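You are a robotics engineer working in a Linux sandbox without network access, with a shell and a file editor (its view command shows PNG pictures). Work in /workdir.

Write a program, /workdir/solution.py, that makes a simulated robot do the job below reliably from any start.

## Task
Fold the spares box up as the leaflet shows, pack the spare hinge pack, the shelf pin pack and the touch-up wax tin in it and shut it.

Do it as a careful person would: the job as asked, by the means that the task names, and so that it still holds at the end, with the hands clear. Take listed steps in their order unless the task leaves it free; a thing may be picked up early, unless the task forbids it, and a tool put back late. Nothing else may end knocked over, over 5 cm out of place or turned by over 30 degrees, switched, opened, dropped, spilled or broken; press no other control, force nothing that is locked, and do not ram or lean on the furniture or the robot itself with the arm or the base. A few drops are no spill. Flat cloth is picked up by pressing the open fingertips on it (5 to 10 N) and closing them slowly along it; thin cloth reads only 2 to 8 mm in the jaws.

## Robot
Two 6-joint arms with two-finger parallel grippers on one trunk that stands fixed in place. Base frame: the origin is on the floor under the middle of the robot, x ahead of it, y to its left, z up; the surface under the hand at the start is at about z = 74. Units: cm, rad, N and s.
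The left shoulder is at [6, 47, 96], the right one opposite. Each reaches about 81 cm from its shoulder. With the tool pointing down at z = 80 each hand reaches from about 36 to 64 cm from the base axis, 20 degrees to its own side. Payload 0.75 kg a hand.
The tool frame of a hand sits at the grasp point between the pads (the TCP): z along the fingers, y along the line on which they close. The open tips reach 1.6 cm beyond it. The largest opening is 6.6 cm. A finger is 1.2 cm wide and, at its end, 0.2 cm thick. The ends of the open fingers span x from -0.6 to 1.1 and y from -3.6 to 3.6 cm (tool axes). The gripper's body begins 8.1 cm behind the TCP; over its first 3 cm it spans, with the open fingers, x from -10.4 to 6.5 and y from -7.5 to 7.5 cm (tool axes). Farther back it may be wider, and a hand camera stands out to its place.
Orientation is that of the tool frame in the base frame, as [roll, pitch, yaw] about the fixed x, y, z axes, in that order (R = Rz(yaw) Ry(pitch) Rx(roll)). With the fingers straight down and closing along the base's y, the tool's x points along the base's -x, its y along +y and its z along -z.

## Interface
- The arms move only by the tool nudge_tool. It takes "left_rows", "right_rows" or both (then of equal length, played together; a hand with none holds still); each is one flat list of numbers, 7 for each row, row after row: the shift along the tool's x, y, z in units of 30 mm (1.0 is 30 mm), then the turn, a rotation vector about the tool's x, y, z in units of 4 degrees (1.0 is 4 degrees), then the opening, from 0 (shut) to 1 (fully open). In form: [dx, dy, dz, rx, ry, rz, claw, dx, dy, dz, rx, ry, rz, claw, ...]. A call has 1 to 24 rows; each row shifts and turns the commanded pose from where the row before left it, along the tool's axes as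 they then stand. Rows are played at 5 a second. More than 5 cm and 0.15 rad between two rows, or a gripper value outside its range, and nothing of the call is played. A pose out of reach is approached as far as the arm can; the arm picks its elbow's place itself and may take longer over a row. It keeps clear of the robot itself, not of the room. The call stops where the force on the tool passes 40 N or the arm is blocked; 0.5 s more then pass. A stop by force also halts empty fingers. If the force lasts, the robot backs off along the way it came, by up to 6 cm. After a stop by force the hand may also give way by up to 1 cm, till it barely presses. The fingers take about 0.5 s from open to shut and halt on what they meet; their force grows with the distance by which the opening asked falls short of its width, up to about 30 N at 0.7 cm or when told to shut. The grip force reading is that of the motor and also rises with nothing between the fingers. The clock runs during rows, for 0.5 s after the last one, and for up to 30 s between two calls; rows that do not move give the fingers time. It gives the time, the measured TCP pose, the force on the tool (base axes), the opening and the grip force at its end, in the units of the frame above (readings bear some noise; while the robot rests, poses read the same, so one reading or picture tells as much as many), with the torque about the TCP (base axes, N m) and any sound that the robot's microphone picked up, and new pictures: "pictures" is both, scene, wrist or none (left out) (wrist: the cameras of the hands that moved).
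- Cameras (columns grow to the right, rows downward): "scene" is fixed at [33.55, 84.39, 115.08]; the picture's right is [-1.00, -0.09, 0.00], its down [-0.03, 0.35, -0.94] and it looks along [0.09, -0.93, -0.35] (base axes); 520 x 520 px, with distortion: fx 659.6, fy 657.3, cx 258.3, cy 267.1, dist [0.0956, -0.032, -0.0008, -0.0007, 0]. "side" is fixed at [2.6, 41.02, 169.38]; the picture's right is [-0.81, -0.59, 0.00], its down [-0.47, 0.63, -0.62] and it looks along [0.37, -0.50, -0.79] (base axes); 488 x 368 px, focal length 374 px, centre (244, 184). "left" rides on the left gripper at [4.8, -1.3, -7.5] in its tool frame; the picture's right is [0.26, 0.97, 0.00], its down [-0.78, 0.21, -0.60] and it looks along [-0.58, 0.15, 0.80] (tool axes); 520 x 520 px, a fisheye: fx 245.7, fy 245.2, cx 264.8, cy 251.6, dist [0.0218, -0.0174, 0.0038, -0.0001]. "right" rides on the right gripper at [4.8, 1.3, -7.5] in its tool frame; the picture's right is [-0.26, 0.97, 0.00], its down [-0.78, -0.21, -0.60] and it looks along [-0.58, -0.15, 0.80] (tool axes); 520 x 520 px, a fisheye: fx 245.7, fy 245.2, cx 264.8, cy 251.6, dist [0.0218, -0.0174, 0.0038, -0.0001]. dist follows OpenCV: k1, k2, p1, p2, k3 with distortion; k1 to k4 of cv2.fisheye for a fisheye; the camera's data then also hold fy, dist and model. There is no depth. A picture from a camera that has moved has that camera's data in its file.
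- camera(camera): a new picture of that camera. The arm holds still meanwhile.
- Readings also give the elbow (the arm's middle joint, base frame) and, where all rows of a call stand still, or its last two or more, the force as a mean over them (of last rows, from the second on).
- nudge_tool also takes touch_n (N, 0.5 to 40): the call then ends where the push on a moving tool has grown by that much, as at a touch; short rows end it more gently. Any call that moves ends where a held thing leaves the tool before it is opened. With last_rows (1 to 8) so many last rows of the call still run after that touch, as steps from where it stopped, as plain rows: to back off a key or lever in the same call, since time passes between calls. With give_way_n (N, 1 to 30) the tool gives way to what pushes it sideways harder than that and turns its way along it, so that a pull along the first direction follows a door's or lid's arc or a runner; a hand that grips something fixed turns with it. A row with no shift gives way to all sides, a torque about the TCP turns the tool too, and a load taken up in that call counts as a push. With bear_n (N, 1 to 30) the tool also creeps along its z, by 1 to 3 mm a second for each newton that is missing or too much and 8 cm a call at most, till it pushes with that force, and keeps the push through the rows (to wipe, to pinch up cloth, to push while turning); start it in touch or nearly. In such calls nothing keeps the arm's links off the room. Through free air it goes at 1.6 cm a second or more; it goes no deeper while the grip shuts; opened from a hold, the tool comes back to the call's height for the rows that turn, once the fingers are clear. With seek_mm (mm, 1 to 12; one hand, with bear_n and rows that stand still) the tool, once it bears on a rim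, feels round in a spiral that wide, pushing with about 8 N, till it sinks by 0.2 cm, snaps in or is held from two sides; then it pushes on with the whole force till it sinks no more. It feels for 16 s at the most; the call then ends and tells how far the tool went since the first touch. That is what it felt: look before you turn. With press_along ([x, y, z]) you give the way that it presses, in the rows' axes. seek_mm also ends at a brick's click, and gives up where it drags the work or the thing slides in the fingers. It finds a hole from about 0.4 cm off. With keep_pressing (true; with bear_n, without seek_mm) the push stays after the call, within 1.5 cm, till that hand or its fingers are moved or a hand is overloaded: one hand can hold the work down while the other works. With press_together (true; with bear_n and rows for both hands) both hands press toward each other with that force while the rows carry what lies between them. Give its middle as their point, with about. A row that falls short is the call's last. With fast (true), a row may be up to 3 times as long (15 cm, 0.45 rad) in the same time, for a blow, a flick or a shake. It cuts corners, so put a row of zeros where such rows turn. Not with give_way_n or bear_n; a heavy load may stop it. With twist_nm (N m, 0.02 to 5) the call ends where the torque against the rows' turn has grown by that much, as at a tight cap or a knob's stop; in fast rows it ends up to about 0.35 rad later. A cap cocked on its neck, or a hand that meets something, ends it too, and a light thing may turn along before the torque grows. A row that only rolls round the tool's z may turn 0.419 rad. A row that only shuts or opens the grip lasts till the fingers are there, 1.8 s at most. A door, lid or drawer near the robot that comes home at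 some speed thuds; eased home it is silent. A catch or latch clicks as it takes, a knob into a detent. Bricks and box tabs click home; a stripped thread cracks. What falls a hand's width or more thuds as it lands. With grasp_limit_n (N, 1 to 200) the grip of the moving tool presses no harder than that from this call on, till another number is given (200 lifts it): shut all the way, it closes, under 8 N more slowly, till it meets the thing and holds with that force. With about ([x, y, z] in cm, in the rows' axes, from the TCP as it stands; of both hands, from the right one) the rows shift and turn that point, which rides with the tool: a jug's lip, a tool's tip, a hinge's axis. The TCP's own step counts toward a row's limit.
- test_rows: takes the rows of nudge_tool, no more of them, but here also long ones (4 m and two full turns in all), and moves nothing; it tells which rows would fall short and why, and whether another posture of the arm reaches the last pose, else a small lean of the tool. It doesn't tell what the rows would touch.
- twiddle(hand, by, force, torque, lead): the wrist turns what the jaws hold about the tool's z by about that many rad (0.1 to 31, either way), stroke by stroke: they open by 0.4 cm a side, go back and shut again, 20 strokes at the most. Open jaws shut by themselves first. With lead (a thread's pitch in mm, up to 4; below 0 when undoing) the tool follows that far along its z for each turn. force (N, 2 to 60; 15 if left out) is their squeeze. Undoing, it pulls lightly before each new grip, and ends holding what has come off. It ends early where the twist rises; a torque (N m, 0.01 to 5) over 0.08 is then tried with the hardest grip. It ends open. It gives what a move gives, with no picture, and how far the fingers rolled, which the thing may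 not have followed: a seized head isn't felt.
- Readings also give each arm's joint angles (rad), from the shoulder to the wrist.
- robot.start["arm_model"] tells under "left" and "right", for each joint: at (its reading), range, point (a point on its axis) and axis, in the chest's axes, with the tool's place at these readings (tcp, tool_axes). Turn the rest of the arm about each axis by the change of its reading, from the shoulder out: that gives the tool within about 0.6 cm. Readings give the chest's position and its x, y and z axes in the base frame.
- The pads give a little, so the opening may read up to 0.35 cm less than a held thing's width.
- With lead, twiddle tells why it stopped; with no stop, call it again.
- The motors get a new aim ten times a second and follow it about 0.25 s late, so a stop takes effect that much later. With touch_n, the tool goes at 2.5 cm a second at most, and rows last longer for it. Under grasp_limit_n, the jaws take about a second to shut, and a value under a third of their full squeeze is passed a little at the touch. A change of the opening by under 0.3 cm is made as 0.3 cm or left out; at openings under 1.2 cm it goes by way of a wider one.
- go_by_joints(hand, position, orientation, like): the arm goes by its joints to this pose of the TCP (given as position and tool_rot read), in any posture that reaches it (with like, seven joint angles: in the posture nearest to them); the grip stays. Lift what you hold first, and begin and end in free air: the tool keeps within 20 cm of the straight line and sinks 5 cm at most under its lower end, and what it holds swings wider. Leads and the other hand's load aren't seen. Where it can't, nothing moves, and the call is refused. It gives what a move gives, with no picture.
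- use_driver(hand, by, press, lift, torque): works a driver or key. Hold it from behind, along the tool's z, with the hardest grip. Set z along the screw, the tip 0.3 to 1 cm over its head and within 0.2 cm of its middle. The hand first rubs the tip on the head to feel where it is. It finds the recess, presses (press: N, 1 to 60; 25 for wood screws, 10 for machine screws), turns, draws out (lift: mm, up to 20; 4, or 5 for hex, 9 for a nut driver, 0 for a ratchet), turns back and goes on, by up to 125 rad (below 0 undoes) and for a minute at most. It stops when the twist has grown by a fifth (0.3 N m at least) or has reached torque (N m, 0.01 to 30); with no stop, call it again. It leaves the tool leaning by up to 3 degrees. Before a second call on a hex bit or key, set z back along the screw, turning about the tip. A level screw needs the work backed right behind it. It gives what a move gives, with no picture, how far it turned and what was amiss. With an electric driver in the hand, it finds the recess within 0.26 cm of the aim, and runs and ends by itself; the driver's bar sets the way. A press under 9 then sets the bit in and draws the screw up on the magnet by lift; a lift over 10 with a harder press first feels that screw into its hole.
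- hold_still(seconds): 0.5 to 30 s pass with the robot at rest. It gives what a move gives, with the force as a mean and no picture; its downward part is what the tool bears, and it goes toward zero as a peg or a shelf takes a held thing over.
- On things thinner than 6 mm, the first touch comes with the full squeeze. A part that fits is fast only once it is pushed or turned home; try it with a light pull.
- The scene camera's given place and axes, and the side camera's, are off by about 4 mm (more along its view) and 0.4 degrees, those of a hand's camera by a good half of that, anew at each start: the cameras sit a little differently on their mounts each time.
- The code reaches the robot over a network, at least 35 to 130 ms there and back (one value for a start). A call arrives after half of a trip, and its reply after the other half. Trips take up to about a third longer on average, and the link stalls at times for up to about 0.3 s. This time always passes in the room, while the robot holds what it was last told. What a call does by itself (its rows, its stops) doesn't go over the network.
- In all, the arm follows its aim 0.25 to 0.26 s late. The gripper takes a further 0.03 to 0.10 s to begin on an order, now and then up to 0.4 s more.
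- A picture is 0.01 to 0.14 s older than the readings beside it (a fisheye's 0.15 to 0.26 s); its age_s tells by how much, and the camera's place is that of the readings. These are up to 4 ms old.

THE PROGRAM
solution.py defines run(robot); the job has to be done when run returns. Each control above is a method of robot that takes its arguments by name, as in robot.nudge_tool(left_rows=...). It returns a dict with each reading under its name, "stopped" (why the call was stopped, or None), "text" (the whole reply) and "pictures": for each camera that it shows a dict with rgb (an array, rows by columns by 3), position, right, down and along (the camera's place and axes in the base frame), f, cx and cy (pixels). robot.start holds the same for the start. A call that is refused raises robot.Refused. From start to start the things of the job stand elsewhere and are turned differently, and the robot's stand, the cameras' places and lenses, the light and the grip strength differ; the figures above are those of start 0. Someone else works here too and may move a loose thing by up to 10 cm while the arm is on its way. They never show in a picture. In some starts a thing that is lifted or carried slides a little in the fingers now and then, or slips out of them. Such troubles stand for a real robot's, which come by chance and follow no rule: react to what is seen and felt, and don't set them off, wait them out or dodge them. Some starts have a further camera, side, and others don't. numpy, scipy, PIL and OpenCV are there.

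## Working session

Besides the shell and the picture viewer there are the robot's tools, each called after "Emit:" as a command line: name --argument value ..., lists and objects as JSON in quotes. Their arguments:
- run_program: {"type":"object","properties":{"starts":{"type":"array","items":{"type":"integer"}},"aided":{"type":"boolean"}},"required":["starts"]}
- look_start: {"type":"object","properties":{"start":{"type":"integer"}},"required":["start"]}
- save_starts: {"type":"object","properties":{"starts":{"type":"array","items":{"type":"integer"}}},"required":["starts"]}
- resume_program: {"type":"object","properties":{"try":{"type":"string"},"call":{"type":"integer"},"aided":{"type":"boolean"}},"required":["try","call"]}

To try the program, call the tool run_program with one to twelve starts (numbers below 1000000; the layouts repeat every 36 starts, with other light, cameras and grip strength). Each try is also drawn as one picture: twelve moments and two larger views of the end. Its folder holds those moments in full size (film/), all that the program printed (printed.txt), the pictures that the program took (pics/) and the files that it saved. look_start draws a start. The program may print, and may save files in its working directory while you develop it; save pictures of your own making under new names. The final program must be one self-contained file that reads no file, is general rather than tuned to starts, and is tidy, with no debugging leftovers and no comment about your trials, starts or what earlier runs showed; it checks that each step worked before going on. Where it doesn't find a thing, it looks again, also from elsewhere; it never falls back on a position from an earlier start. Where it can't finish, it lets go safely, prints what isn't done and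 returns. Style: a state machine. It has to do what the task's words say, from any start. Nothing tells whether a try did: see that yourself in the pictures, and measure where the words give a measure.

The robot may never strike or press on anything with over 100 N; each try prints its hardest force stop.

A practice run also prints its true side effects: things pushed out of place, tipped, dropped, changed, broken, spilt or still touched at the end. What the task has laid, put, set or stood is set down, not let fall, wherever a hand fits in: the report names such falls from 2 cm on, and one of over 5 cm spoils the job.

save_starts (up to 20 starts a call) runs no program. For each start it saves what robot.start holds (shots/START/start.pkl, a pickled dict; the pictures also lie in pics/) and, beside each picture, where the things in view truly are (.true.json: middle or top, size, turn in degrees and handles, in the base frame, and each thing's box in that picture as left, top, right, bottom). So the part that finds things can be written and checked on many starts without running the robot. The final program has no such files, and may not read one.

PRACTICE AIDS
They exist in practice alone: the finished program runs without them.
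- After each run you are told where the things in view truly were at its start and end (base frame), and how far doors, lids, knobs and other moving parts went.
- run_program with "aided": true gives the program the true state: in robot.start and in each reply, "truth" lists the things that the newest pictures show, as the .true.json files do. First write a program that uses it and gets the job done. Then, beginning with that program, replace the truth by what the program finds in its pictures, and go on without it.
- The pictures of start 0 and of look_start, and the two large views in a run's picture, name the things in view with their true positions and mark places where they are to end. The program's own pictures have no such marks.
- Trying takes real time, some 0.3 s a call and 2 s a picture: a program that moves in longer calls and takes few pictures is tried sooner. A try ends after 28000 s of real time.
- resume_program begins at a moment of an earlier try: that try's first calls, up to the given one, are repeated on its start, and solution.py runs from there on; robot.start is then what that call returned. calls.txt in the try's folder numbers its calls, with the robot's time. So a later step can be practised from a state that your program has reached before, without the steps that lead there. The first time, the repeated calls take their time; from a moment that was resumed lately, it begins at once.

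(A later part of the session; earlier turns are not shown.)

```bash
cd /workdir && cat src/c_sight.py src/d_room.py
```

```text
# ---------------------------------------------------------------------------------- seeing

def finger(w):
    """Corners of a finger at an opening, in tool axes from the point between the tips."""
    return np.array([(x, w / 2 + y, -up) for up, wide, thick in
                     ((0, .7, .2), (1.6, 1.4, 1), (3.6, 2.2, 1.8), (5.6, 2.9, 2.4), (7.4, 2.9, 2.4))
                     for x in (-wide, wide) for y in (0, thick)])


class View:
    """A picture from a hand's fisheye."""

    def __init__(self, arm, picture, tones=None):
        self.arm, self.joints = arm, arm.angles
        self.focus = np.array([picture["f"], picture["fy"]])
        self.centre = np.array([picture["cx"], picture["cy"]])
        self.dist = np.array(picture["dist"], float)
        tip, tool = arm.forward(self.joints)[:2]
        self.seat = tool.T @ (picture["position"] - tip + arm.stand)
        self.mount = tool.T @ np.column_stack([picture[k] for k in ("right", "down", "along")])
        self.locate(arm.offset, np.zeros(6), arm.stand)
        rgb = cv2.GaussianBlur(picture["rgb"].astype(np.float32), (0, 0), .7)
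        rows, columns = np.indices(rgb.shape[:2])
        hidden = (np.hypot(columns - self.centre[0], rows - self.centre[1]) > 290).astype(np.uint8)
        hidden[440:] = 1
        for side in (1, -1):
            corners = self.project(self.tip + (finger(arm.width) * (1, side, 1)) @ self.tool.T)
            cv2.fillConvexPoly(hidden, cv2.convexHull(corners.astype(np.int32)), 1)
        self.tones = tones or self.find_tones(rgb[hidden == 0])
        white, wood = self.tones
        self.colour = rgb / white
        least, most = self.colour.min(2), self.colour.max(2)
        self.card = (least - wood * most) / (1 - wood)      # 1 on lit card, 0 on wood and cut edges
        black = cv2.morphologyEx((most < .24).astype(np.uint8), cv2.MORPH_OPEN, np.ones((7, 7)))
        self.hidden = cv2.dilate(hidden, np.ones((7, 7)))
        self.blind = self.hidden | cv2.dilate(black, np.ones((7, 7)))
        # 1 for card and paper, -1 for wood and 0 where nothing can be seen
        self.whiteness = np.clip(5 * (least / (most + 1e-3) - wood) / (1 - wood) - 2, -1, 1) * (1 - self.blind)

    def imagined(self, pose):
        """The same camera, without a picture, with the hand at another pose."""
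        view = copy.copy(self)
        view.joints, view.blind = self.arm.solve(pose) - self.arm.offset, self.hidden
        return view

    @staticmethod
    def find_tones(pixels):
        """The colour of lit card, and the share of blue in the wood."""
        blue = pixels.min(1)
        white = np.median(pixels[blue > np.percentile(blue, 95)], axis=0)
        pixels = pixels / white
        pixels = pixels[pixels.max(1) > .3]
        shares = pixels.min(1) / pixels.max(1)
        return white, np.median(shares[shares < .78])

    def locate(self, offset, slip, stand):
        """Sets the camera's place from the arm's errors and the camera's slip on the hand."""
        tip, self.tool, pivots, self.hinges = self.arm.forward(self.joints + offset)
        self.tip, self.pivots = tip + stand - self.arm.stand, pivots + stand - self.arm.stand
        self.eye = self.tip + self.tool @ (self.seat + slip[:3])
        self.R = self.tool @ turn(slip[3:]) @ self.mount

    def project(self, points):
        local = (points - self.eye) @ self.R
        radius = np.hypot(local[..., :1], local[..., 1:2]) + 1e-9
        angle = np.arctan2(radius, local[..., 2:])
        bent = angle * np.polyval([*self.dist[::-1], 1], angle ** 2)
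        return local[..., :2] / radius * bent * self.focus + self.centre

    def on_plane(self, pixels, height):
        """The points of a level plane that these pixels show."""
        flat = (pixels - self.centre) / self.focus
        bent = np.linalg.norm(flat, axis=-1, keepdims=True) + 1e-9
        angle = bent
        for _ in range(4):
            angle = bent / np.polyval([*self.dist[::-1], 1], angle ** 2)
        rays = np.concatenate([flat / bent * np.sin(angle), np.cos(angle)], -1) @ self.R.T
        return self.eye + rays * (height - self.eye[2]) / np.minimum(rays[..., 2:], -1e-3)

    @staticmethod
    def read(image, pixels, outside=0., order=1):
        return map_coordinates(image, [pixels[..., 1], pixels[..., 0]], order=order, cval=outside)

    def off_card(self, points):
        """Which of these points the picture shows in the colour of wood or of an item."""
        return self.read(self.whiteness, self.project(points), order=0) < -.5

    def sees(self, pixels):
        return self.read(self.blind, pixels, 1, 0) == 0


Edges = namedtuple("Edges", "panel cut faint points pixels normals pull")


def visible_edges(view, box, among=slice(None)):
    """The edge points of the box at which this view should show card giving way to brown."""
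    points, outs, normals = (part[among] for part in box.rim())
    panel, cut = SHAPE.panel[among], SHAPE.cut[among]
    distance = np.linalg.norm(view.eye - points, axis=1, keepdims=True)
    toward = (view.eye - points) / distance
    facing = (normals * toward).sum(1, keepdims=True)
    across = np.cross(np.cross(outs, normals), toward)
    across /= np.linalg.norm(across, axis=1, keepdims=True)
    across *= np.sign((across * outs).sum(1, keepdims=True))
    face = np.sign(facing) * normals
    points = points + CARD / 2 * np.where(cut[:, None], face, across)
    band = -CARD * (face * across).sum(1) * view.focus[0] / distance[:, 0]     # its width in pixels
    own = np.arange(len(NAMES))[:, None] == panel
    inside = np.where(own, -np.inf, box.hits(view.eye, points - .2 * across)).max(0)
    behind = np.where(own, -np.inf, box.hits(view.eye, points + .25 * across))
    beyond, backdrop = behind.max(0), box.turns[behind.argmax(0), 2, 2]
    brink = (facing[:, 0] < 0) & (face[:, 2] > .5) & (np.abs(backdrop) < .4)    # a lit top before a dim wall
    faint = ~cut & (np.isfinite(beyond) | (points[:, 2] < TABLE + .6))          # these may be lost in shadow
    pixels = view.project(points)
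    keep = (view.sees(pixels) & (inside < .2) & (beyond < .4 - .2 * ~brink) & (np.abs(facing[:, 0]) > .12)
            & (np.isinf(beyond) | cut & (band > 1.3) | brink))
    points, pixels, across = points[keep], pixels[keep], across[keep]
    slopes = np.stack([view.project(points + .01 * way) - pixels for way in (X, Y, Z)], 2) * 100
    along = np.einsum("nij,nj->ni", slopes, np.cross(outs, normals)[keep])
    ways = along[:, ::-1] * (1, -1) / np.linalg.norm(along, axis=1, keepdims=True)
    pull = np.einsum("ni,nij->nj", ways, slopes)
    sign = np.sign((pull * across).sum(1, keepdims=True))
    return Edges(panel[keep], cut[keep], faint[keep], points, pixels, ways * sign, pull * sign)


def match_edges(view, edges, reach):
    """How far out (pixels) the picture has each edge, and how clearly (0 to 1)."""
    steps = np.arange(-reach - 2, reach + 2.1, .5)
    pixels = edges.pixels[:, None] + steps[:, None] * edges.normals[:, None]
    values = view.read(view.card, pixels)
    inner, outer = np.maximum(values[:, :-6], values[:, 1:-5]), values[:, 5:-1]
    steps = steps[3:-3]
    clear = np.clip((inner - outer) / np.maximum(inner, .3) * 1.7, 0, 1) * (inner > .12)
    clear *= view.sees(pixels[:, 3:-3])
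    drop = values[:, 1:-5] - values[:, 5:-1]
    peaks = (drop[:, 1:-1] >= drop[:, :-2]) & (drop[:, 1:-1] > drop[:, 2:])
    best = (peaks * (clear * np.exp(-.5 * (steps / reach) ** 2))[:, 1:-1]).argmax(1) + 1
    rows = np.arange(len(best))
    before, top, after = (drop[rows, best + k] for k in (-1, 0, 1))
    fine = .25 * (before - after) / np.minimum(before - 2 * top + after, -1e-6)
    return steps[best] + np.clip(fine, -.5, .5), clear[rows, best] * peaks[rows, best - 1]


def agreement(view, box, among=slice(None), reach=2.):
    """For each edge that should be seen: its panel, how well the picture bears it out, its weight."""
    edges = visible_edges(view, box, among)
    found, clear = match_edges(view, edges, reach)
    fits = clear * np.exp(-.5 * (found / reach) ** 2)
    return edges.panel, fits, np.where(edges.faint, np.maximum(fits, .2), 1)


PLACE, ANGLES, JITTER = slice(30, 33), slice(33, 47), slice(47, 53)
SURE = 3            # degrees of doubt under which a crease's angle counts as known
UNSURE = 5          # and from which it has to be searched for

Fit = namedtuple("Fit", "quality support state spread seen")


class Tracker:
    """A Kalman filter on the arms' joint offsets, their cameras' seats and the box's state."""

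    def __init__(self, arms):
        self.arms = list(arms)
        self.flip = 1
        self.mean = np.zeros(53)
        hand = [.01, .008, .008, .04, .04, .04] + [.17] * 3 + [.003] * 3 + [.3, .15, .12]
        self.spread = np.diag(np.square(hand * 2 + [9, 9, 30] + [.2] * 14 + [0] * 6))

    @property
    def box(self):
        return Box(self.mean[PLACE], self.mean[ANGLES], self.flip)

    def hand(self, arm):
        """Where the state has an arm's joint offsets, its camera's slip and its stand."""
        first = 15 * self.arms.index(arm)
        return slice(first, first + 6), slice(first + 6, first + 12), slice(first + 12, first + 15)

    def forget(self, where, doubt):
        index = np.arange(len(self.mean))[where]
        self.spread[index] = self.spread[:, index] = 0
        self.spread[index, index] = np.square(doubt)

    def expect(self, name, angle, doubt):
        """Notes that a crease has been worked, and about where it should have come to rest."""
        index = ANGLES.start + CREASES.index(name)
        self.mean[index] = angle
        self.forget([index], doubt)

    def loosen(self, place, angles):
        """Allows for the box having shifted, and for these creases having moved by so much."""
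        more = np.zeros(len(self.mean))
        more[PLACE] = place, place, 4 * place
        more[ANGLES] = [angles.get(name, .1 + .8 * (abs(angle) > 1.5)) for name, angle in self.box.angles.items()]
        self.spread += np.diag(more ** 2)

    def doubt(self, name):
        index = ANGLES.start + CREASES.index(name)
        return np.sqrt(self.spread[index, index])

    def adopt(self, mean, spread):
        self.mean, self.spread = mean, spread
        for arm in self.arms:
            arm.offset, _, arm.stand = (mean[part].copy() for part in self.hand(arm))

    def touch(self, arm, height):
        """Learns from the fingertips being at a known height."""
        tip, _, pivots, hinges = arm.forward(arm.angles + arm.offset)
        slope = np.zeros(len(self.mean))
        joints, _, stand = self.hand(arm)
        slope[joints], slope[stand] = np.cross(hinges, tip - pivots)[:, 2], Z
        gain = self.spread @ slope / (slope @ self.spread @ slope + .04 ** 2)
        self.adopt(self.mean + gain * (height - tip[2]), self.spread - np.outer(gain, slope @ self.spread))

    def stage(self, view, state):
        """Puts the camera where this state has it, and gives the state's box."""
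        joints, slip, stand = self.hand(view.arm)
        view.locate(state[joints], state[slip] + state[JITTER], state[stand])
        return Box(state[PLACE], state[ANGLES], self.flip)

    def place_camera(self, view):
        """Puts the camera of any picture where the present state has it."""
        view.locate(*(self.mean[part] for part in self.hand(view.arm)))

    def slopes(self, view, box, edges):
        """How many pixels each edge point moves out for each unit of the state."""
        def about(pivots, hinges):
            return np.einsum("nj,nkj->nk", edges.pull, np.cross(hinges, edges.points[:, None] - pivots))

        joints, slip, stand = self.hand(view.arm)
        result = np.zeros((len(edges.points), len(self.mean)))
        result[:, joints], result[:, stand] = -about(view.pivots, view.hinges), -edges.pull
        result[:, slip] = result[:, JITTER] = -np.hstack([edges.pull @ view.tool, about(view.eye, view.tool.T)])
        result[:, PLACE] = np.hstack([edges.pull[:, :2], np.radians(about(box.origin, Z))])
        pivots = np.einsum("kij,kj->ki", box.turns, [p.crease for p in PANELS.values()]) + box.shifts
        outs = np.einsum("kij,kj->ki", box.turns, [p.out for p in PANELS.values()])
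        swings = about(pivots, np.cross(outs, box.turns[:, :, 2])) * MOVES[:, edges.panel].T
        result[:, ANGLES] = np.radians(swings[:, 1:])
        return result

    def refine(self, view, state, reaches, trusted):
        """Fits the state to the edges of the trusted panels."""
        prior = np.linalg.inv(self.spread)
        for reach in reaches:
            box = self.stage(view, state)
            edges = visible_edges(view, box, trusted[SHAPE.panel])
            found, clear = match_edges(view, edges, reach)
            slopes, step = self.slopes(view, box, edges), np.zeros(len(state))
            for scale in np.maximum(reach / np.arange(1.5, 5), .9):
                miss = (found - slopes @ step) / scale
                weights = clear ** 2 * np.where(edges.cut, .3, .1) / (scale * (1 + miss ** 2)) ** 2
                sureness = prior + slopes.T @ (weights[:, None] * slopes)
                step = np.linalg.solve(sureness, slopes.T @ (weights * found) - prior @ (state - self.mean))
            state = state + step
        return state, np.linalg.inv(sureness)

    def scan(self, view, state, names, trusted):
        """Tries one crease at all its likely angles, or two together more coarsely."""
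        index = [ANGLES.start + CREASES.index(name) for name in names]
        doubts, grids, coarse = np.array([self.doubt(name) for name in names]), [], 1.7 ** (len(names) - 1)
        for name, mean, doubt in zip(names, self.mean[index], doubts):
            reach, most = (3 * doubt, 100) if name in ("back wall", "lid") else (max(2.5 * doubt, 48), 150)
            angles = np.arange(mean - reach, mean + reach, coarse * (1.3 if name == "lid" else 2.5))
            grids.append(angles[(angles > (-50 if "ear" in name else -8)) & (angles < most)])
        faces = SHAPE.faces[(MOVES[NAMES.index(names[0])] & trusted)[SHAPE.label(SHAPE.faces)]]

        def score(angles):
            state[index] = angles
            box = self.stage(view, state)
            _, fits, weights = agreement(view, box, trusted[SHAPE.panel], 2.5 * coarse)
            return ((fits - .35) @ weights - 1.5 * view.off_card(box.folded(faces)).sum()
                    - 3 * np.log1p(((angles - self.mean[index]) / doubts) ** 2 / 3).sum())

        state[index] = max(itertools.product(*grids), key=score)

    def search(self, view, reach, twist):
        """The state with the box where its outline fits best, within so many cm and degrees."""
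        state = self.mean.copy()
        box = self.stage(view, state)
        points, outs, _ = box.rim()
        around = (points + 1.6 * outs)[SHAPE.cut][::3]
        around = around[np.isinf(box.hits(view.eye, around).max(0))]
        points = np.vstack([box.folded(SHAPE.faces[::3]), around]) - box.origin
        signs = np.where(np.arange(len(points)) < len(points) - len(around), 1, -1.5)
        image = cv2.GaussianBlur(view.whiteness, (0, 0), 2)
        steps = np.linspace(-reach, reach, 2 * min(int(reach), 13) + 1)
        places = box.origin + np.array([(x, y, 0) for x in steps for y in steps])
        best = -np.inf
        for yaw in np.arange(-twist, twist + .1, 4.):
            pixels = view.project(places[:, None] + points @ spin(Z, yaw).T)
            scores = view.read(image, pixels, order=0) @ signs
            if scores.max() > best:
                best, state[PLACE] = scores.max(), [*places[scores.argmax(), :2], box.place[2] + yaw]
        return state

    def fit(self, view, state, reaches):
        """Fits the state to a picture: first the panels that are well known, then the others."""
        def placed():
            return np.array([not set(lineage(name)) & set(doubtful) for name in NAMES])

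        doubtful = [name for name in CREASES if self.doubt(name) >= UNSURE]
        state, spread = self.refine(view, state, reaches, placed())
        while doubtful:
            names = [doubtful.pop(0)]
            if names == ["back wall"] and "lid" in doubtful:
                names.append(doubtful.pop(doubtful.index("lid")))
            self.scan(view, state, names, placed())
            state, spread = self.refine(view, state, (3,), placed())
        state, spread = self.refine(view, state, (4, 3, 2.5), placed())
        box = self.stage(view, state)
        panels, fits, weights = agreement(view, box)
        support, expected = (np.bincount(panels, values, len(NAMES)) for values in (fits * weights, weights))
        seen = {name for group in (np.eye(len(NAMES)), MOVES)
                for name, good in zip(NAMES, group @ support > np.maximum(3, group @ expected / 2)) if good}
        surprise = (state - self.mean) @ np.linalg.solve(self.spread, state - self.mean)
        lid = box.folded(SHAPE.faces[SHAPE.label(SHAPE.faces) == NAMES.index("lid")])
        quality = (support.sum() / (expected.sum() + 10) - max(0, surprise - 60) / 300
                   - max(0, 2 * view.off_card(lid).mean() - .1))
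        return Fit(quality, support.sum(), state, spread, seen)

    def adopt_fit(self, view, fit):
        """Takes the fit over, but for the doubtful creases that the picture doesn't show."""
        guesses = [(name, angle, self.doubt(name)) for name, angle in self.box.angles.items()]
        self.adopt(fit.state, fit.spread)
        self.stage(view, fit.state)
        for name, angle, doubt in guesses:
            if doubt >= UNSURE and name not in fit.seen:
                self.expect(name, angle, doubt)
            elif doubt >= UNSURE and self.doubt(name) >= SURE:
                self.expect(name, self.box[name], max(UNSURE, self.doubt(name)))

    def see(self, view, reach=0):
        """Takes in a picture; with a reach (cm), the box is looked for that far off if need be."""
        self.mean[JITTER] = 0
        self.forget(JITTER, [.06] * 3 + [.002] * 3)
        fit = self.fit(view, self.mean.copy(), (14, 9, 6, 4))
        if fit.quality < .7 and reach:
            loose = copy.copy(self)
            loose.spread = self.spread.copy()
            loose.forget(PLACE, [9, 9, 30])
            found = self.search(view, reach, 44)
            near, far = (tracker.fit(view, found.copy(), (20, 14, 9, 6, 4)) for tracker in (self, loose))
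            far = far._replace(quality=(far.quality - .04) * (far.support > 50))
            fit = max(fit, near, far, key=lambda f: f.quality)
        self.quality = fit.quality
        if fit.quality > .55:
            self.adopt_fit(view, fit)
        return fit.quality > .55

    def worth(self, view, names):
        """How much a picture from an imagined view would tell of the box's place and these creases."""
        box = self.stage(view, self.mean)
        edges = visible_edges(view, box)
        wanted = [*range(PLACE.start, PLACE.stop), *(ANGLES.start + CREASES.index(n) for n in names)]
        slopes = self.slopes(view, box, edges)[edges.cut][:, wanted] * ([.1, .1, .5] + [1.5] * len(names))
        doubts = np.diag(np.linalg.inv(.05 * slopes.T @ slopes + .02 * np.eye(len(wanted))))
        return -np.log(doubts + .1).sum() + np.log(1 + edges.cut.sum())


# ---------------------------------------------------------------------------------- the room

class Solid:
    """A convex obstacle: what lies behind all of its faces, each given by a normal and a point."""

    def __init__(self, *faces):
        self.normals = np.array([normal for normal, _ in faces])
        self.offsets = np.array([normal @ point for normal, point in faces])

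    def gap(self, points, shifts=np.zeros((1, 3))):
        """The least distance of the points, for each shift of them."""
        inside = (self.normals @ points.T).astype(np.float32)[:, None]
        moved = (shifts @ self.normals.T - self.offsets).astype(np.float32).T[..., None]
        return (inside + moved).max(0).min(1, initial=99)


PLATFORM = Solid((X, 17 * X), (Z, 83.3 * Z), (-Z, 78.3 * Z))      # on which the arms stand

# corners of the gripper's rail, wrist, fisheye and camera mount, in tool axes from the tips
BODY = np.array([(x, y, -up) for xs, ys, ups in (
    ((-2.3, 2.3), (-7.5, -3.7, 3.7, 7.5), (9.1, 11.4)), ((-3.5, 3.5), (-4, 4), (15, 22)),
    ((6.5,), (-3, 3), (8.2, 12)), ((-5, -11), (-3, 3), (12.6, 16.6)))
    for x in xs for y in ys for up in ups])


def hand_points(poses):
    return np.vstack([pose.p + np.vstack([finger(pose.w), finger(pose.w) * (1, -1, 1), BODY]) @ pose.R.T
                      for pose in poses])


def table_evidence(views, box, points):
    """How white (1) or wooden (-1) these points look on the whole, leaving the box aside."""
    total = count = 0
    for view in views:
        value = view.read(view.whiteness, view.project(points), order=0)
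        value *= np.isinf(box.hits(view.eye, points).max(0))
        total, count = total + value, count + (value != 0)
    return total / np.maximum(count, 1)


def find_table_edge(views, box):
    """What lies short of the table's near edge, as an obstacle to anything that needs the table."""
    points = np.array([(x, y, TABLE) for x in np.arange(12, 40, .5) for y in np.arange(-40, 41, 2.)])
    white = table_evidence(views, box, points)
    white[SHAPE.label(box.local(points)) >= 0] = -1
    ways = [spin(Z, yaw) @ X for yaw in np.arange(-24, 25, 1.5)]
    _, way, x = max(((np.sum(white[(points - x * X) @ way < 0]), way, x)
                     for way in ways for x in np.arange(6, 38, .5)), key=lambda edge: edge[0])
    return Solid((way, x * X))


def find_leaflet(views, box):
    """The leaflet, which stands like an easel behind the box, from its white lower border."""
    across = np.linspace(-20, 20, 21)
    inside = [(h * .4, s, h) for s in across for h in (.4, 1.)] + \
             [(h * .4, s, h) for s in (-20.3, 20.3) for h in range(2, 12)]
    outside = [(d, s, 0) for s in across for d in (-.5, -1.5)] + \
              [(h * .4, s, h) for s in (-22.5, 22.5) for h in np.arange(.5, 5.5, .5)]
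    points = np.array(inside + outside)
    signs = np.repeat([1, -1], [len(inside), len(outside)])
    images = []
    for view in views:
        blank = np.zeros(view.blind.shape, np.uint8)
        for k, panel in enumerate(PANELS.values()):
            corners = np.column_stack([panel.outline, 0 * panel.outline[:, 0]])
            cv2.fillPoly(blank, [view.project(corners @ box.turns[k].T + box.shifts[k]).astype(np.int32)], 1)
        images.append(np.where(cv2.dilate(blank, np.ones((5, 5))), -1, view.whiteness))
    best = np.array([64., 0, 0])
    for reach, steps in (((22, 30, 32), (1.5, 3, 4)), ((1.5, 3, 4), (.3, .6, .8))):
        xs, ys, yaws = (np.arange(c - r, c + r + .01, s) for c, r, s in zip(best, reach, steps))
        feet = np.array([(x, y, TABLE) for x in xs for y in ys])
        scores = np.array([sum(view.read(image, view.project(feet[:, None] + points @ spin(Z, yaw).T), order=0)
                               for view, image in zip(views, images)) @ signs for yaw in yaws])
        yaw, foot = np.unravel_index(scores.argmax(), scores.shape)
        best = np.array([*feet[foot, :2], yaws[yaw]])
    if scores.max() < .3 * len(points) * len(views):
        return None
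    foot, (back, along, _) = np.array([*best[:2], TABLE]), spin(Z, best[2]).T
    return Solid((Z * sin(19) - back * cos(19), foot), (along, foot + 21.5 * along),
                 (-along, foot - 21.5 * along), (back, foot + 20 * back), (Z, foot + 27 * Z))


class Item:
    """A thing to be packed: its looks, its place in the box and where it was last seen."""

    def __init__(self, name, size, berth, tint):
        self.name, self.size, self.berth, self.tint = name, size, berth, tint
        self.round = size[0] == size[1]
        self.centre, self.yaw, self.lying, self.error = None, 0., size, np.inf

    def corners(self, centre, yaw, lying, lowest=0.):
        """The corners of the item, standing on `centre` with this length, width and height."""
        plan = [(x, y) for x in (-1, 1) for y in (-1, 1)]
        if self.round:
            plan = [(cos(a), sin(a)) for a in range(0, 360, 20)]
        points = np.array([(x / 2, y / 2, z) for x, y in plan for z in (lowest, 1)])
        return centre + (points * lying) @ spin(Z, yaw).T

    def points(self):
        return self.corners(self.centre, self.yaw, self.lying)

    def solid(self):
        length, width, _ = spin(Z, self.yaw).T * np.array(self.lying)[:, None] / 2
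        return Solid((Z, self.centre + self.lying[2] * Z),
                     *((unit(way), self.centre + way) for way in (length, -length, width, -width)))

    def outlines(self, view):
        """The convex outlines (pixels) of the patches of the item's colour."""
        red, green, blue = np.log(view.colour + .03).transpose(2, 0, 1)
        mask = (self.tint(red - green, blue - green) & (view.hidden == 0)).astype(np.uint8)
        mask = cv2.morphologyEx(mask, cv2.MORPH_CLOSE, np.ones((5, 5)))
        patches = cv2.findContours(mask, cv2.RETR_EXTERNAL, cv2.CHAIN_APPROX_SIMPLE)[0]
        hulls = sorted(map(cv2.convexHull, patches), key=cv2.contourArea)[-3:]
        return [hull[:, 0].astype(float) for hull in hulls if cv2.contourArea(hull) > 60]

    def sighting(self, view):
        """The best fit of the item's shape to a patch: error (cm), centre, yaw and how it lies.

        Blur shrinks a patch a little all round, and glare or a finger may take a corner off it.
        """
        ways = np.array([(cos(a), sin(a)) for a in range(0, 360, 15)]).T
        length, width, height = self.size
        shapes = [(self.size, 0, 0), (self.size, 1, 0)] if self.round else \
            [(self.size, 0, 0), ((length, height, width), 0, .05), ((width, height, length), 0, .05)]
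        best = np.inf, None, 0, None
        for outline in self.outlines(view):
            flat = view.on_plane(outline, TABLE + height)
            middle, (a, b), yaw = cv2.minAreaRect(flat[:, :2].astype(np.float32))
            if not (12 < middle[0] < 90 and abs(middle[1]) < 75 and max(a, b) < 2.5 * length):
                continue
            scale = np.linalg.norm(view.eye - flat.mean(0)) / view.focus[0]
            for lying, lowest, odds in shapes:
                def excess(place):
                    corners = self.corners(np.array([*place[:2], TABLE]), place[2], lying, lowest)
                    pixels = (view.project(corners) @ ways).max(0) - (outline @ ways).max(0)
                    return scale * (pixels - np.clip(np.median(pixels), 0, 3))

                def misfit(place):
                    gaps = excess(place)
                    return np.minimum(gaps, .2 * np.arctan(gaps / .2))

                for start in (yaw, yaw + 90)[:1 if self.round else 2]:
                    fit = least_squares(misfit, [*middle, start], x_scale=[1, 1, 10], max_nfev=20)
                    gaps = np.sort(excess(fit.x))
                    error = np.sqrt(np.mean(gaps[:18] ** 2)) + .02 * gaps[-1] + odds
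                    if error < best[0]:
                        best = error, np.array([*fit.x[:2], TABLE]), fit.x[2], lying
        return best

    def spot(self, view):
        """Notes the item's place if the picture shows it better than the pictures before."""
        sighting = self.sighting(view)
        if sighting[0] < min(self.error, .9):
            self.error, self.centre, self.yaw, self.lying = sighting


def is_blue(red, blue):
    return (red < -.12) & (blue > .12)


def is_red(red, blue):
    return red > .42


def is_green(red, blue):
    return (red < -.1) & (blue < .03) & (blue > red - .03)


def items():
    return [Item("spare hinge pack", (9.5, 5., 2.4), (3.6, 0), is_blue),
            Item("shelf pin pack", (6., 4.2, 2.2), (-3.8, -3.4), is_red),
            Item("touch-up wax tin", (4.8, 4.8, 2.4), (-3.8, 3.7), is_green)]
```

```bash
cd /workdir && cat src/e_moves.py
```

```text
# ---------------------------------------------------------------------------------- moves
# Each move takes the box as last seen and a hand, and begins and ends in free air. `end` is -1 for
# the hand that works from the front wall's end of the box and 1 for the one at the lid's end.

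def raised(pose, height):
    """The pose with its tips at this height over the table."""
    return pose._replace(p=np.array([*pose.p[:2], TABLE + height]))


def press(box, hand, end, v, lean, force=18., u=0., z=CARD):
    """Puts the shut fingertips on the card and keeps pressing. It ends in touch."""
    def at(height):
        return box.hand(u, v, height + .6 * sin(lean), (0, -end), lean)

    hand.go(at(z + 8))
    hand.go(at(z + 1), step=1.5, rest=0)
    hand.go(at(z), step=.3, rest=0)
    hand.bear(-force * Z)


def clamp(box, hand, end, u, v, lean):
    """Grips a standing side at its foot and keeps pressing it on the table. It ends in touch."""
    def at(height, w):
        return box.hand(9.65 * u, v, height + .6 * sin(lean), (0, -end), lean, w)

    hand.go(at(8, 4.5))
    hand.go(at(1.2, 4.5), step=1.5, rest=0)
    hand.go(at(.8, 4.5), at(.8, 0), grasp_limit_n=200)
    hand.go(at(CARD, 0), step=.3, rest=0)
    hand.bear(-16 * Z)


def let_go(hand):
    """Ends a press or a clamp."""
    hand.bear(0 * Z)
    if hand.width > .1:
        hand.grip(3)
    hand.shift(9 * Z, step=1.5, rest=0)


def waypoints(box, place):
    far = max(np.linalg.norm((place - box.place)[:2]) / 1.2, abs(place[2] - box.place[2]) / 3, 1)
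    return [box.moved(box.place + t * (place - box.place)) for t in span(0, 1, 1 / far)]


def drag(box, hand, place, end, v, lean):
    """Shifts the flat blank under the fingertips; this can't turn it."""
    press(box, hand, end, v, lean, 10)
    way = np.array([*(place - box.place)[:2], 0])
    hand.load = -10 * Z + 3 * unit(way)
    hand.shift(way, step=.7, rest=2)
    hand.bear(0 * Z)
    hand.shift(9 * Z, step=1.5, rest=0)


def slide(box, hand, place, u, v, camera, lean):
    """Takes a standing wall by its faces and slides the box to a place."""
    hand.go(box.hand(u, v, 9, camera, lean, 4.5))
    hand.go(box.hand(u, v, 3, camera, lean, 4.5), step=1.2, rest=0)
    hand.grip(0, rest=2, grasp_limit_n=200)
    hand.play([stop.hand(u, v, 3, camera, lean) for stop in waypoints(box, place)], rest=2)
    hand.grip(3.5)
    hand.shift(6 * Z, step=1.5, rest=0)


def prise(box, hand, name, camera, along, dip):
    """Pins the card beside a crease with one finger, and prises the panel up with the other.

    Rolled back by `dip` degrees, the hand has one tip on the card and the other on the table.
    """
    cut, rest = Section(box, name, camera, along), box[name]
    edge = cut.length * cos(rest) + CARD / 2 * sin(rest)
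    above = cut.hand(cut.at(1.5, 8), 0, OPEN)
    hand.go(above)
    hand.go(*(cut.hand(cut.at(edge + .55, z), -6, OPEN, 1) for z in (8, 1.5)), step=1.2, rest=0)
    hand.go(cut.hand(cut.at(edge + .55, .7), -6, OPEN, 1), step=.4)
    hand.settle(cut.out, .2)
    hand.go(*(cut.hand(cut.at(edge + x, z), -6, OPEN, 1) for x, z in ((.55, -.1), (-.2, 0))), step=.25, rest=2)
    pivot = cut.at((hand.pose.p - cut.origin) @ cut.out - OPEN / 2, .2)
    hand.relax()
    hand.load = -28 * Z
    pinch = [cut.hand(pivot, roll, OPEN - .1, -1)._replace(w=w) for roll, w in
             ((-dip, 6.2), (-dip, 6.2), (.4 - dip, 5.8), (.9 - dip, 5.8), (0, 5.4), (2, 5.4))]
    hand.play([cut.hand(pivot, -dip, OPEN, -1)] * 5 + pinch, rest=0, grasp_limit_n=10)
    w = hand.width
    hand.play([cut.hand(pivot + .15 * sin(roll) * Z, roll, w, -1)._replace(w=0) for roll in span(2, 52, 4.2)],
              rest=0)
    if hand.width > 2.5 and hand.squeeze > 3:
        hand.play([cut.hand(pivot, roll, w, -1)._replace(w=hand.width - .6) for roll in span(52, 19, 6)], rest=0)
        hand.relax()
        hand.play([hand.aim] * 2 + [hand.aim._replace(w=OPEN)] * 2, rest=0)
    hand.relax()
    hand.shift(2 * Z, step=.6, rest=0)
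    hand.go(above, step=1.5, rest=0)


def fold_over(box, hand, name, camera, along, lean, top, dwell):
    """Leads a raised panel over with one pad, far past upright, since the card springs back."""
    cut, rest, w = Section(box, name, camera, along), box[name], 6.5
    R, radius = box.hand(0, 0, 0, camera, lean).R, cut.length - 1.3

    def at(angle, clear=0.):
        x, z = radius * cos(angle), CARD / 2 + radius * sin(angle) - CARD / 2 * cos(angle)
        if angle <= 90:
            x = cut.length * cos(angle)
            z = max(.7, cut.length * sin(angle) - np.interp(angle, (30, 90), (2, 1.2)))
        return Pose(cut.at(x + CARD / 2 * sin(angle) + clear - w / 2, z), R, w)

    hand.go(raised(at(rest, .9), 8))
    hand.go(at(rest, .9), step=1.2, rest=0)
    hand.go(at(rest), step=.4, rest=0)
    hand.play([at(angle) for angle in span(rest, 95, 5)], rest=0)
    hand.load = 5 * cut.way(205)
    hand.play([at(angle) for angle in span(95, top - 12, 5)], rest=0)
    hand.load = 4 * cut.way(top + 90)
    hand.play([at(angle) for angle in span(top - 12, top, 3)], rest=2)
    hand.settle(cut.way(top + 90), .15, 0)
    hand.wait(dwell)
    hand.relax()
    hand.play([at(angle) for angle in span(top, min(75, top - 70), 7)], rest=0)
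    hand.go(raised(hand.aim, 8), rest=0)


def sweep_ear(box, hand, name, lean, top):
    """Sweeps an ear of a standing side into the box with the back of the shut fingers."""
    u, v = np.sign(PANELS[name].crease[:2])

    def at(angle):
        clear = 1.15 * abs(cos(angle)) + 1.2 * abs(sin(angle)) + CARD / 2
        return box.hand(u * (9.65 - 3.8 * sin(angle) + clear * cos(angle)),
                        v * (8.32 + 3.8 * cos(angle) + clear * sin(angle)), 3.3, (0, -v), lean)

    angle = box[name] - 20
    hand.go(raised(at(angle), 8))
    hand.go(at(angle), step=1.2, rest=0)
    for goal in (max(100, angle + 10), top):
        hand.load = 3 * box.way(-u * cos(goal - 15), -v * sin(goal - 15))
        hand.play([at(a) for a in span(angle, goal, 6)])
        angle = goal
    hand.wait(15)
    hand.relax()
    hand.play([at(a) for a in span(top, 60, 8)], rest=0)
    hand.go(raised(hand.aim, 8), rest=0)


def wall_section(box):
    """The front wall's crease, its points at a radius and angle, and where the inner wall ends."""
    cut = Section(box, "front wall", (-1, 0))
    _, v, z = box.local(box.folded(np.array([[0, -19.55, CARD / 2]])))[0]
    return cut, lambda radius, angle: cut.at(0, CARD / 2) + radius * cut.way(angle), (-8.65 - v, z)


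def lift_front_wall(box, hand):
    """Takes the raised inner wall by its faces and swings the front wall up by it."""
    cut, arc, _ = wall_section(box)

    def at(angle, w, clear=0.):
        slope = np.interp(angle, (0, 75), (50, 100))
        return cut.hand(arc(6, angle) + (3.1 + clear) * cut.way(slope), slope - 90, w)

    hand.go(at(0, OPEN, 6))
    hand.go(at(0, OPEN), step=.8, rest=0)
    hand.go(at(0, 0), rest=4, grasp_limit_n=200)
    hand.play([at(angle, 0) for angle in span(0, 75, 4)])
    hand.wait(2)
    hand.play([at(angle, 0) for angle in span(75, 40, 5)], rest=0)
    hand.go(at(40, 5), at(40, 5, 4), step=1., rest=0)


def break_wall_top(box, hand):
    """Grips the wall deep by its faces and rolls the wrist, which breaks its stiff top crease."""
    cut, arc, (x, z) = wall_section(box)
    slowly = dict(step=.7, angle=4, rest=0, grasp_limit_n=200)
    hand.go(cut.hand(cut.at(x + .1, z + 2), -20, 5))
    hand.go(*(cut.hand(arc(4.6, a), roll, w) for a, roll, w in
              ((42, -20, 4), (42, -20, 2), (45, -20, 0), (45, -19, 0))), **slowly)
    hand.go(cut.hand(arc(4.8, 35), 0), cut.hand(arc(5, 25), 20), **slowly)
    hand.load = -3 * Z
    hand.go(cut.hand(arc(5.1, 17), 35), cut.hand(arc(5.1, 15), 48), **slowly)
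    hand.wait(8)
    hand.relax()
    hand.go(cut.hand(arc(5.3, 26), 15), cut.hand(arc(5.5, 28), 15, 5), **slowly)
    hand.go(cut.hand(cut.at(7.2, 2.2), 0, OPEN, 1), cut.hand(cut.at(7.2, 10), 0, OPEN, 1), step=1., rest=0)


def roll_wall_over(box, hand):
    """Leads the front wall up with the outer finger and the inner wall down with the inner one."""
    cut, arc, _ = wall_section(box)
    slowly = dict(step=.7, angle=4, rest=0, grasp_limit_n=200)
    hand.go(cut.hand(cut.at(7.2, 10), 0, OPEN, 1))
    hand.go(cut.hand(cut.at(7.2, 2.2), 0, OPEN, 1), cut.hand(cut.at(6, 1.8), -25, OPEN, 1), **slowly)
    hand.go(*(cut.hand(arc(4.7, a) + CARD / 2 * cut.way(a - 90), np.interp(a, (30, 85), (-25, -40)), OPEN, 1)
              for a in (25, 45, 60, 75, 88)), **slowly)
    for x, z, roll, w, less, load in ((.2, 4.8, -40, 4.2, 0, 0), (.14, 4.8, -20, 3.8, 0, 0),
                                      (.14, 4.6, 0, 3.4, .1, 2), (.2, 2.5, 0, 3.3, 0, 2), (.2, .75, 0, 3.3, 0, 0),
                                      (.14, .75, 0, 2.4, .3, 0), (.14, .75, 0, 1, 1, 0)):
        hand.load = -load * Z
        hand.go(cut.hand(cut.at(x, z), roll, w, 1)._replace(w=w - less), **slowly)
    hand.grip(0, rest=3)
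    hand.grip(2.5)
    hand.shift(8 * Z, step=1., rest=0)


def lock_wall(box, hand, height, roll):
    """Squeezes the doubled wall and rocks it, so that its tabs click into their slots."""
    cut = Section(box, "front wall", (-1, 0))
    hand.go(cut.hand(cut.at(-.35, 9), 0, 5))
    hand.go(cut.hand(cut.at(-.35, height), 0, 5), step=1., rest=0)
    hand.grip(0, rest=3, grasp_limit_n=200)
    hand.go(cut.hand(hand.aim.p, roll), angle=2, rest=2)
    hand.go(cut.hand(hand.aim.p, 0), angle=2)
    hand.grip(3)
    hand.shift(7 * Z, step=1.2, rest=0)


def lid_section(box):
    """The back wall's crease, and where the lid ends as a radius and an angle about it."""
    _, v, z = box.local(box.folded(np.array([[0, 30.2, CARD / 2]])))[0] - (0, 8.65, CARD / 2)
    return Section(box, "back wall", (-1, 0)), np.hypot(v, z), np.degrees(np.arctan2(z, v))


def on_flap_faces(cut, radius, angle, slope, w=0., out=2.2):
    """The jaws across the flap, which leaves the lid's end (at a radius and angle) at a slope."""
    return cut.hand(cut.at(0, CARD / 2) + radius * cut.way(angle) + out * cut.way(slope), slope - 90, w)


def take_flap(box, hand, slope):
    """Grips the flap by its faces. It ends in touch."""
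    def at(w, out):
        return on_flap_faces(*lid_section(box), slope, w, out)

    hand.go(at(OPEN, 9))
    hand.go(at(OPEN, 3.1), step=.8)
    hand.go(at(1.5, 3.1), rest=3, grasp_limit_n=200)
    hand.go(at(1.5, 2.2), step=.4)
    hand.grip(0, rest=3)


def raise_back_wall(box, hand):
    """Stands the back wall and the lid up, then lays them back so that the lid can be worked."""
    cut, first = lid_section(box)[0], max(50, box["flap"])
    take_flap(box, hand, first)
    arc = [on_flap_faces(cut, 21.62, angle, np.interp(angle, (0, 92), (first, 80)))
           for angle in np.linspace(0, 92, 32)]
    hand.play(arc, rest=2)
    hand.wait(2)
    hand.play(arc[::-1])
    hand.wait(15)
    hand.go(*(on_flap_faces(cut, 21.62, 0, first, 3, out) for out in (2.2, 8)), step=1., rest=0)


def crease_lid(box, hand):
    """Lifts the lid off the pinned back wall, so that it stays far enough up to get under it."""
    cut, rest, flap = Section(box, "lid", (-1, 0)), box["lid"], box["flap"]
    take_flap(box, hand, rest + flap)

    def at(angle, w=0., out=2.2):
        return on_flap_faces(cut, 16.32, angle, min(angle + flap, 112), w, out)

    hand.play([at(angle) for angle in span(rest, 58, 3)])
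    hand.wait(8)
    hand.play([at(angle) for angle in span(58, 25, 4)])
    hand.go(at(25, 5), at(25, 5, 8), rest=0)


def stand_lid_up(box, hand):
    """Gets under the lid's end and swings it upright."""
    cut, radius, rest = lid_section(box)
    x, z = max(radius * cos(rest), 17), np.clip(radius * sin(rest) - 2.5, .45, 4)
    lean, first, reach = min(62, 46 + 5 * z), np.degrees(np.arctan2(z, x - 1)), np.hypot(z, x - 1)

    def at(angle):
        r = np.interp(angle, (first, first + 12, 65), (reach, reach - 2, 14))
        return cut.hand(cut.at(0, CARD / 2) + r * cut.way(angle) + .2 * cut.way(angle - 90),
                        -np.interp(angle, (first, first + 12, 50, 90), (lean, 66, 66, 50)))

    hand.go(cut.hand(cut.at(x + 3.5, z + 10), -lean))
    hand.go(cut.hand(cut.at(x + 3.5, z), -lean), cut.hand(cut.at(x - 1, z), -lean), step=1.2)
    hand.play([at(angle) for angle in span(first, 89, 3)], rest=2)


def astride_fold(box, gap, w=6.5):
    """Open jaws on the fold between back wall and lid, with the lid `gap` degrees from shut.

    The upper finger brings the lid down and the lower one keeps the back wall upright.
    """
    cut, lean = lid_section(box)[0], np.interp(gap, (0, 22, 90), (22, 35, 50))
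    radius = min(5.8, (6.5 * cos(lean) - CARD / 2) / max(cos(gap), .1)) if gap > 22 else \
        (6.5 * cos(lean) - CARD / 2) / cos(gap)
    return cut.hand(cut.at(0, 5.44) + radius * cut.way(180 - gap) + CARD / 2 * cut.way(90 - gap), -lean, w, -1)


def lid_gap(box):
    """By how many degrees the lid is short of level."""
    return 180 - box["back wall"] - box["lid"]


def bring_lid_over(box, hand, gap):
    """Brings the lid over till it is `gap` degrees from shut. It ends in touch."""
    upright = astride_fold(box, 90)
    if box["back wall"] < 50:
        stand_lid_up(box, hand)
        hand.go(astride_fold(box, 90, 0), upright, step=1.)
    else:
        hand.go(upright._replace(p=upright.p + box.way(0, 5, 6)))
        hand.go(upright, step=1.)
    hand.play([astride_fold(box, g) for g in span(90, gap, 3.5)], rest=3)


def on_flap(box, gap, flap, radius):
    """Shut fingers with their upper corner on the flap, at a radius from its crease."""
    cut = lid_section(box)[0]
    p = cut.at(0, 5.44) + 16.32 * cut.way(180 - gap) + radius * cut.way(180 - gap + flap)
    p = p + CARD / 2 * cut.way(90 - gap + flap) - box.way(0, .4, .4)
    return box.hand(*box.local(p), (0, 1), 45)


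def press_home(box, hand, deeper=0.):
    """Presses the lid's end down flush with the walls, and holds it there till the creases take it."""
    def at(z):
        return box.hand(0, -5.8, z + .6 * sin(30), (0, 1), 30)

    hand.go(at(14))
    hand.go(at(9), step=1.5, rest=0)
    hand.go(at(5.45 - deeper), step=.4)
    hand.settle(Z, .15)
    hand.wait(20)
    hand.relax()
    hand.go(at(14), step=1.2, rest=0)


def tuck_reach(box, hand):
    """The poses that the hand at the front needs for tucking the flap in."""
    hand.go(*(on_flap(box, *pose) for pose in ((28, 20, 4), (26, 108, 3.1), (10, 108, 1.6))))
```

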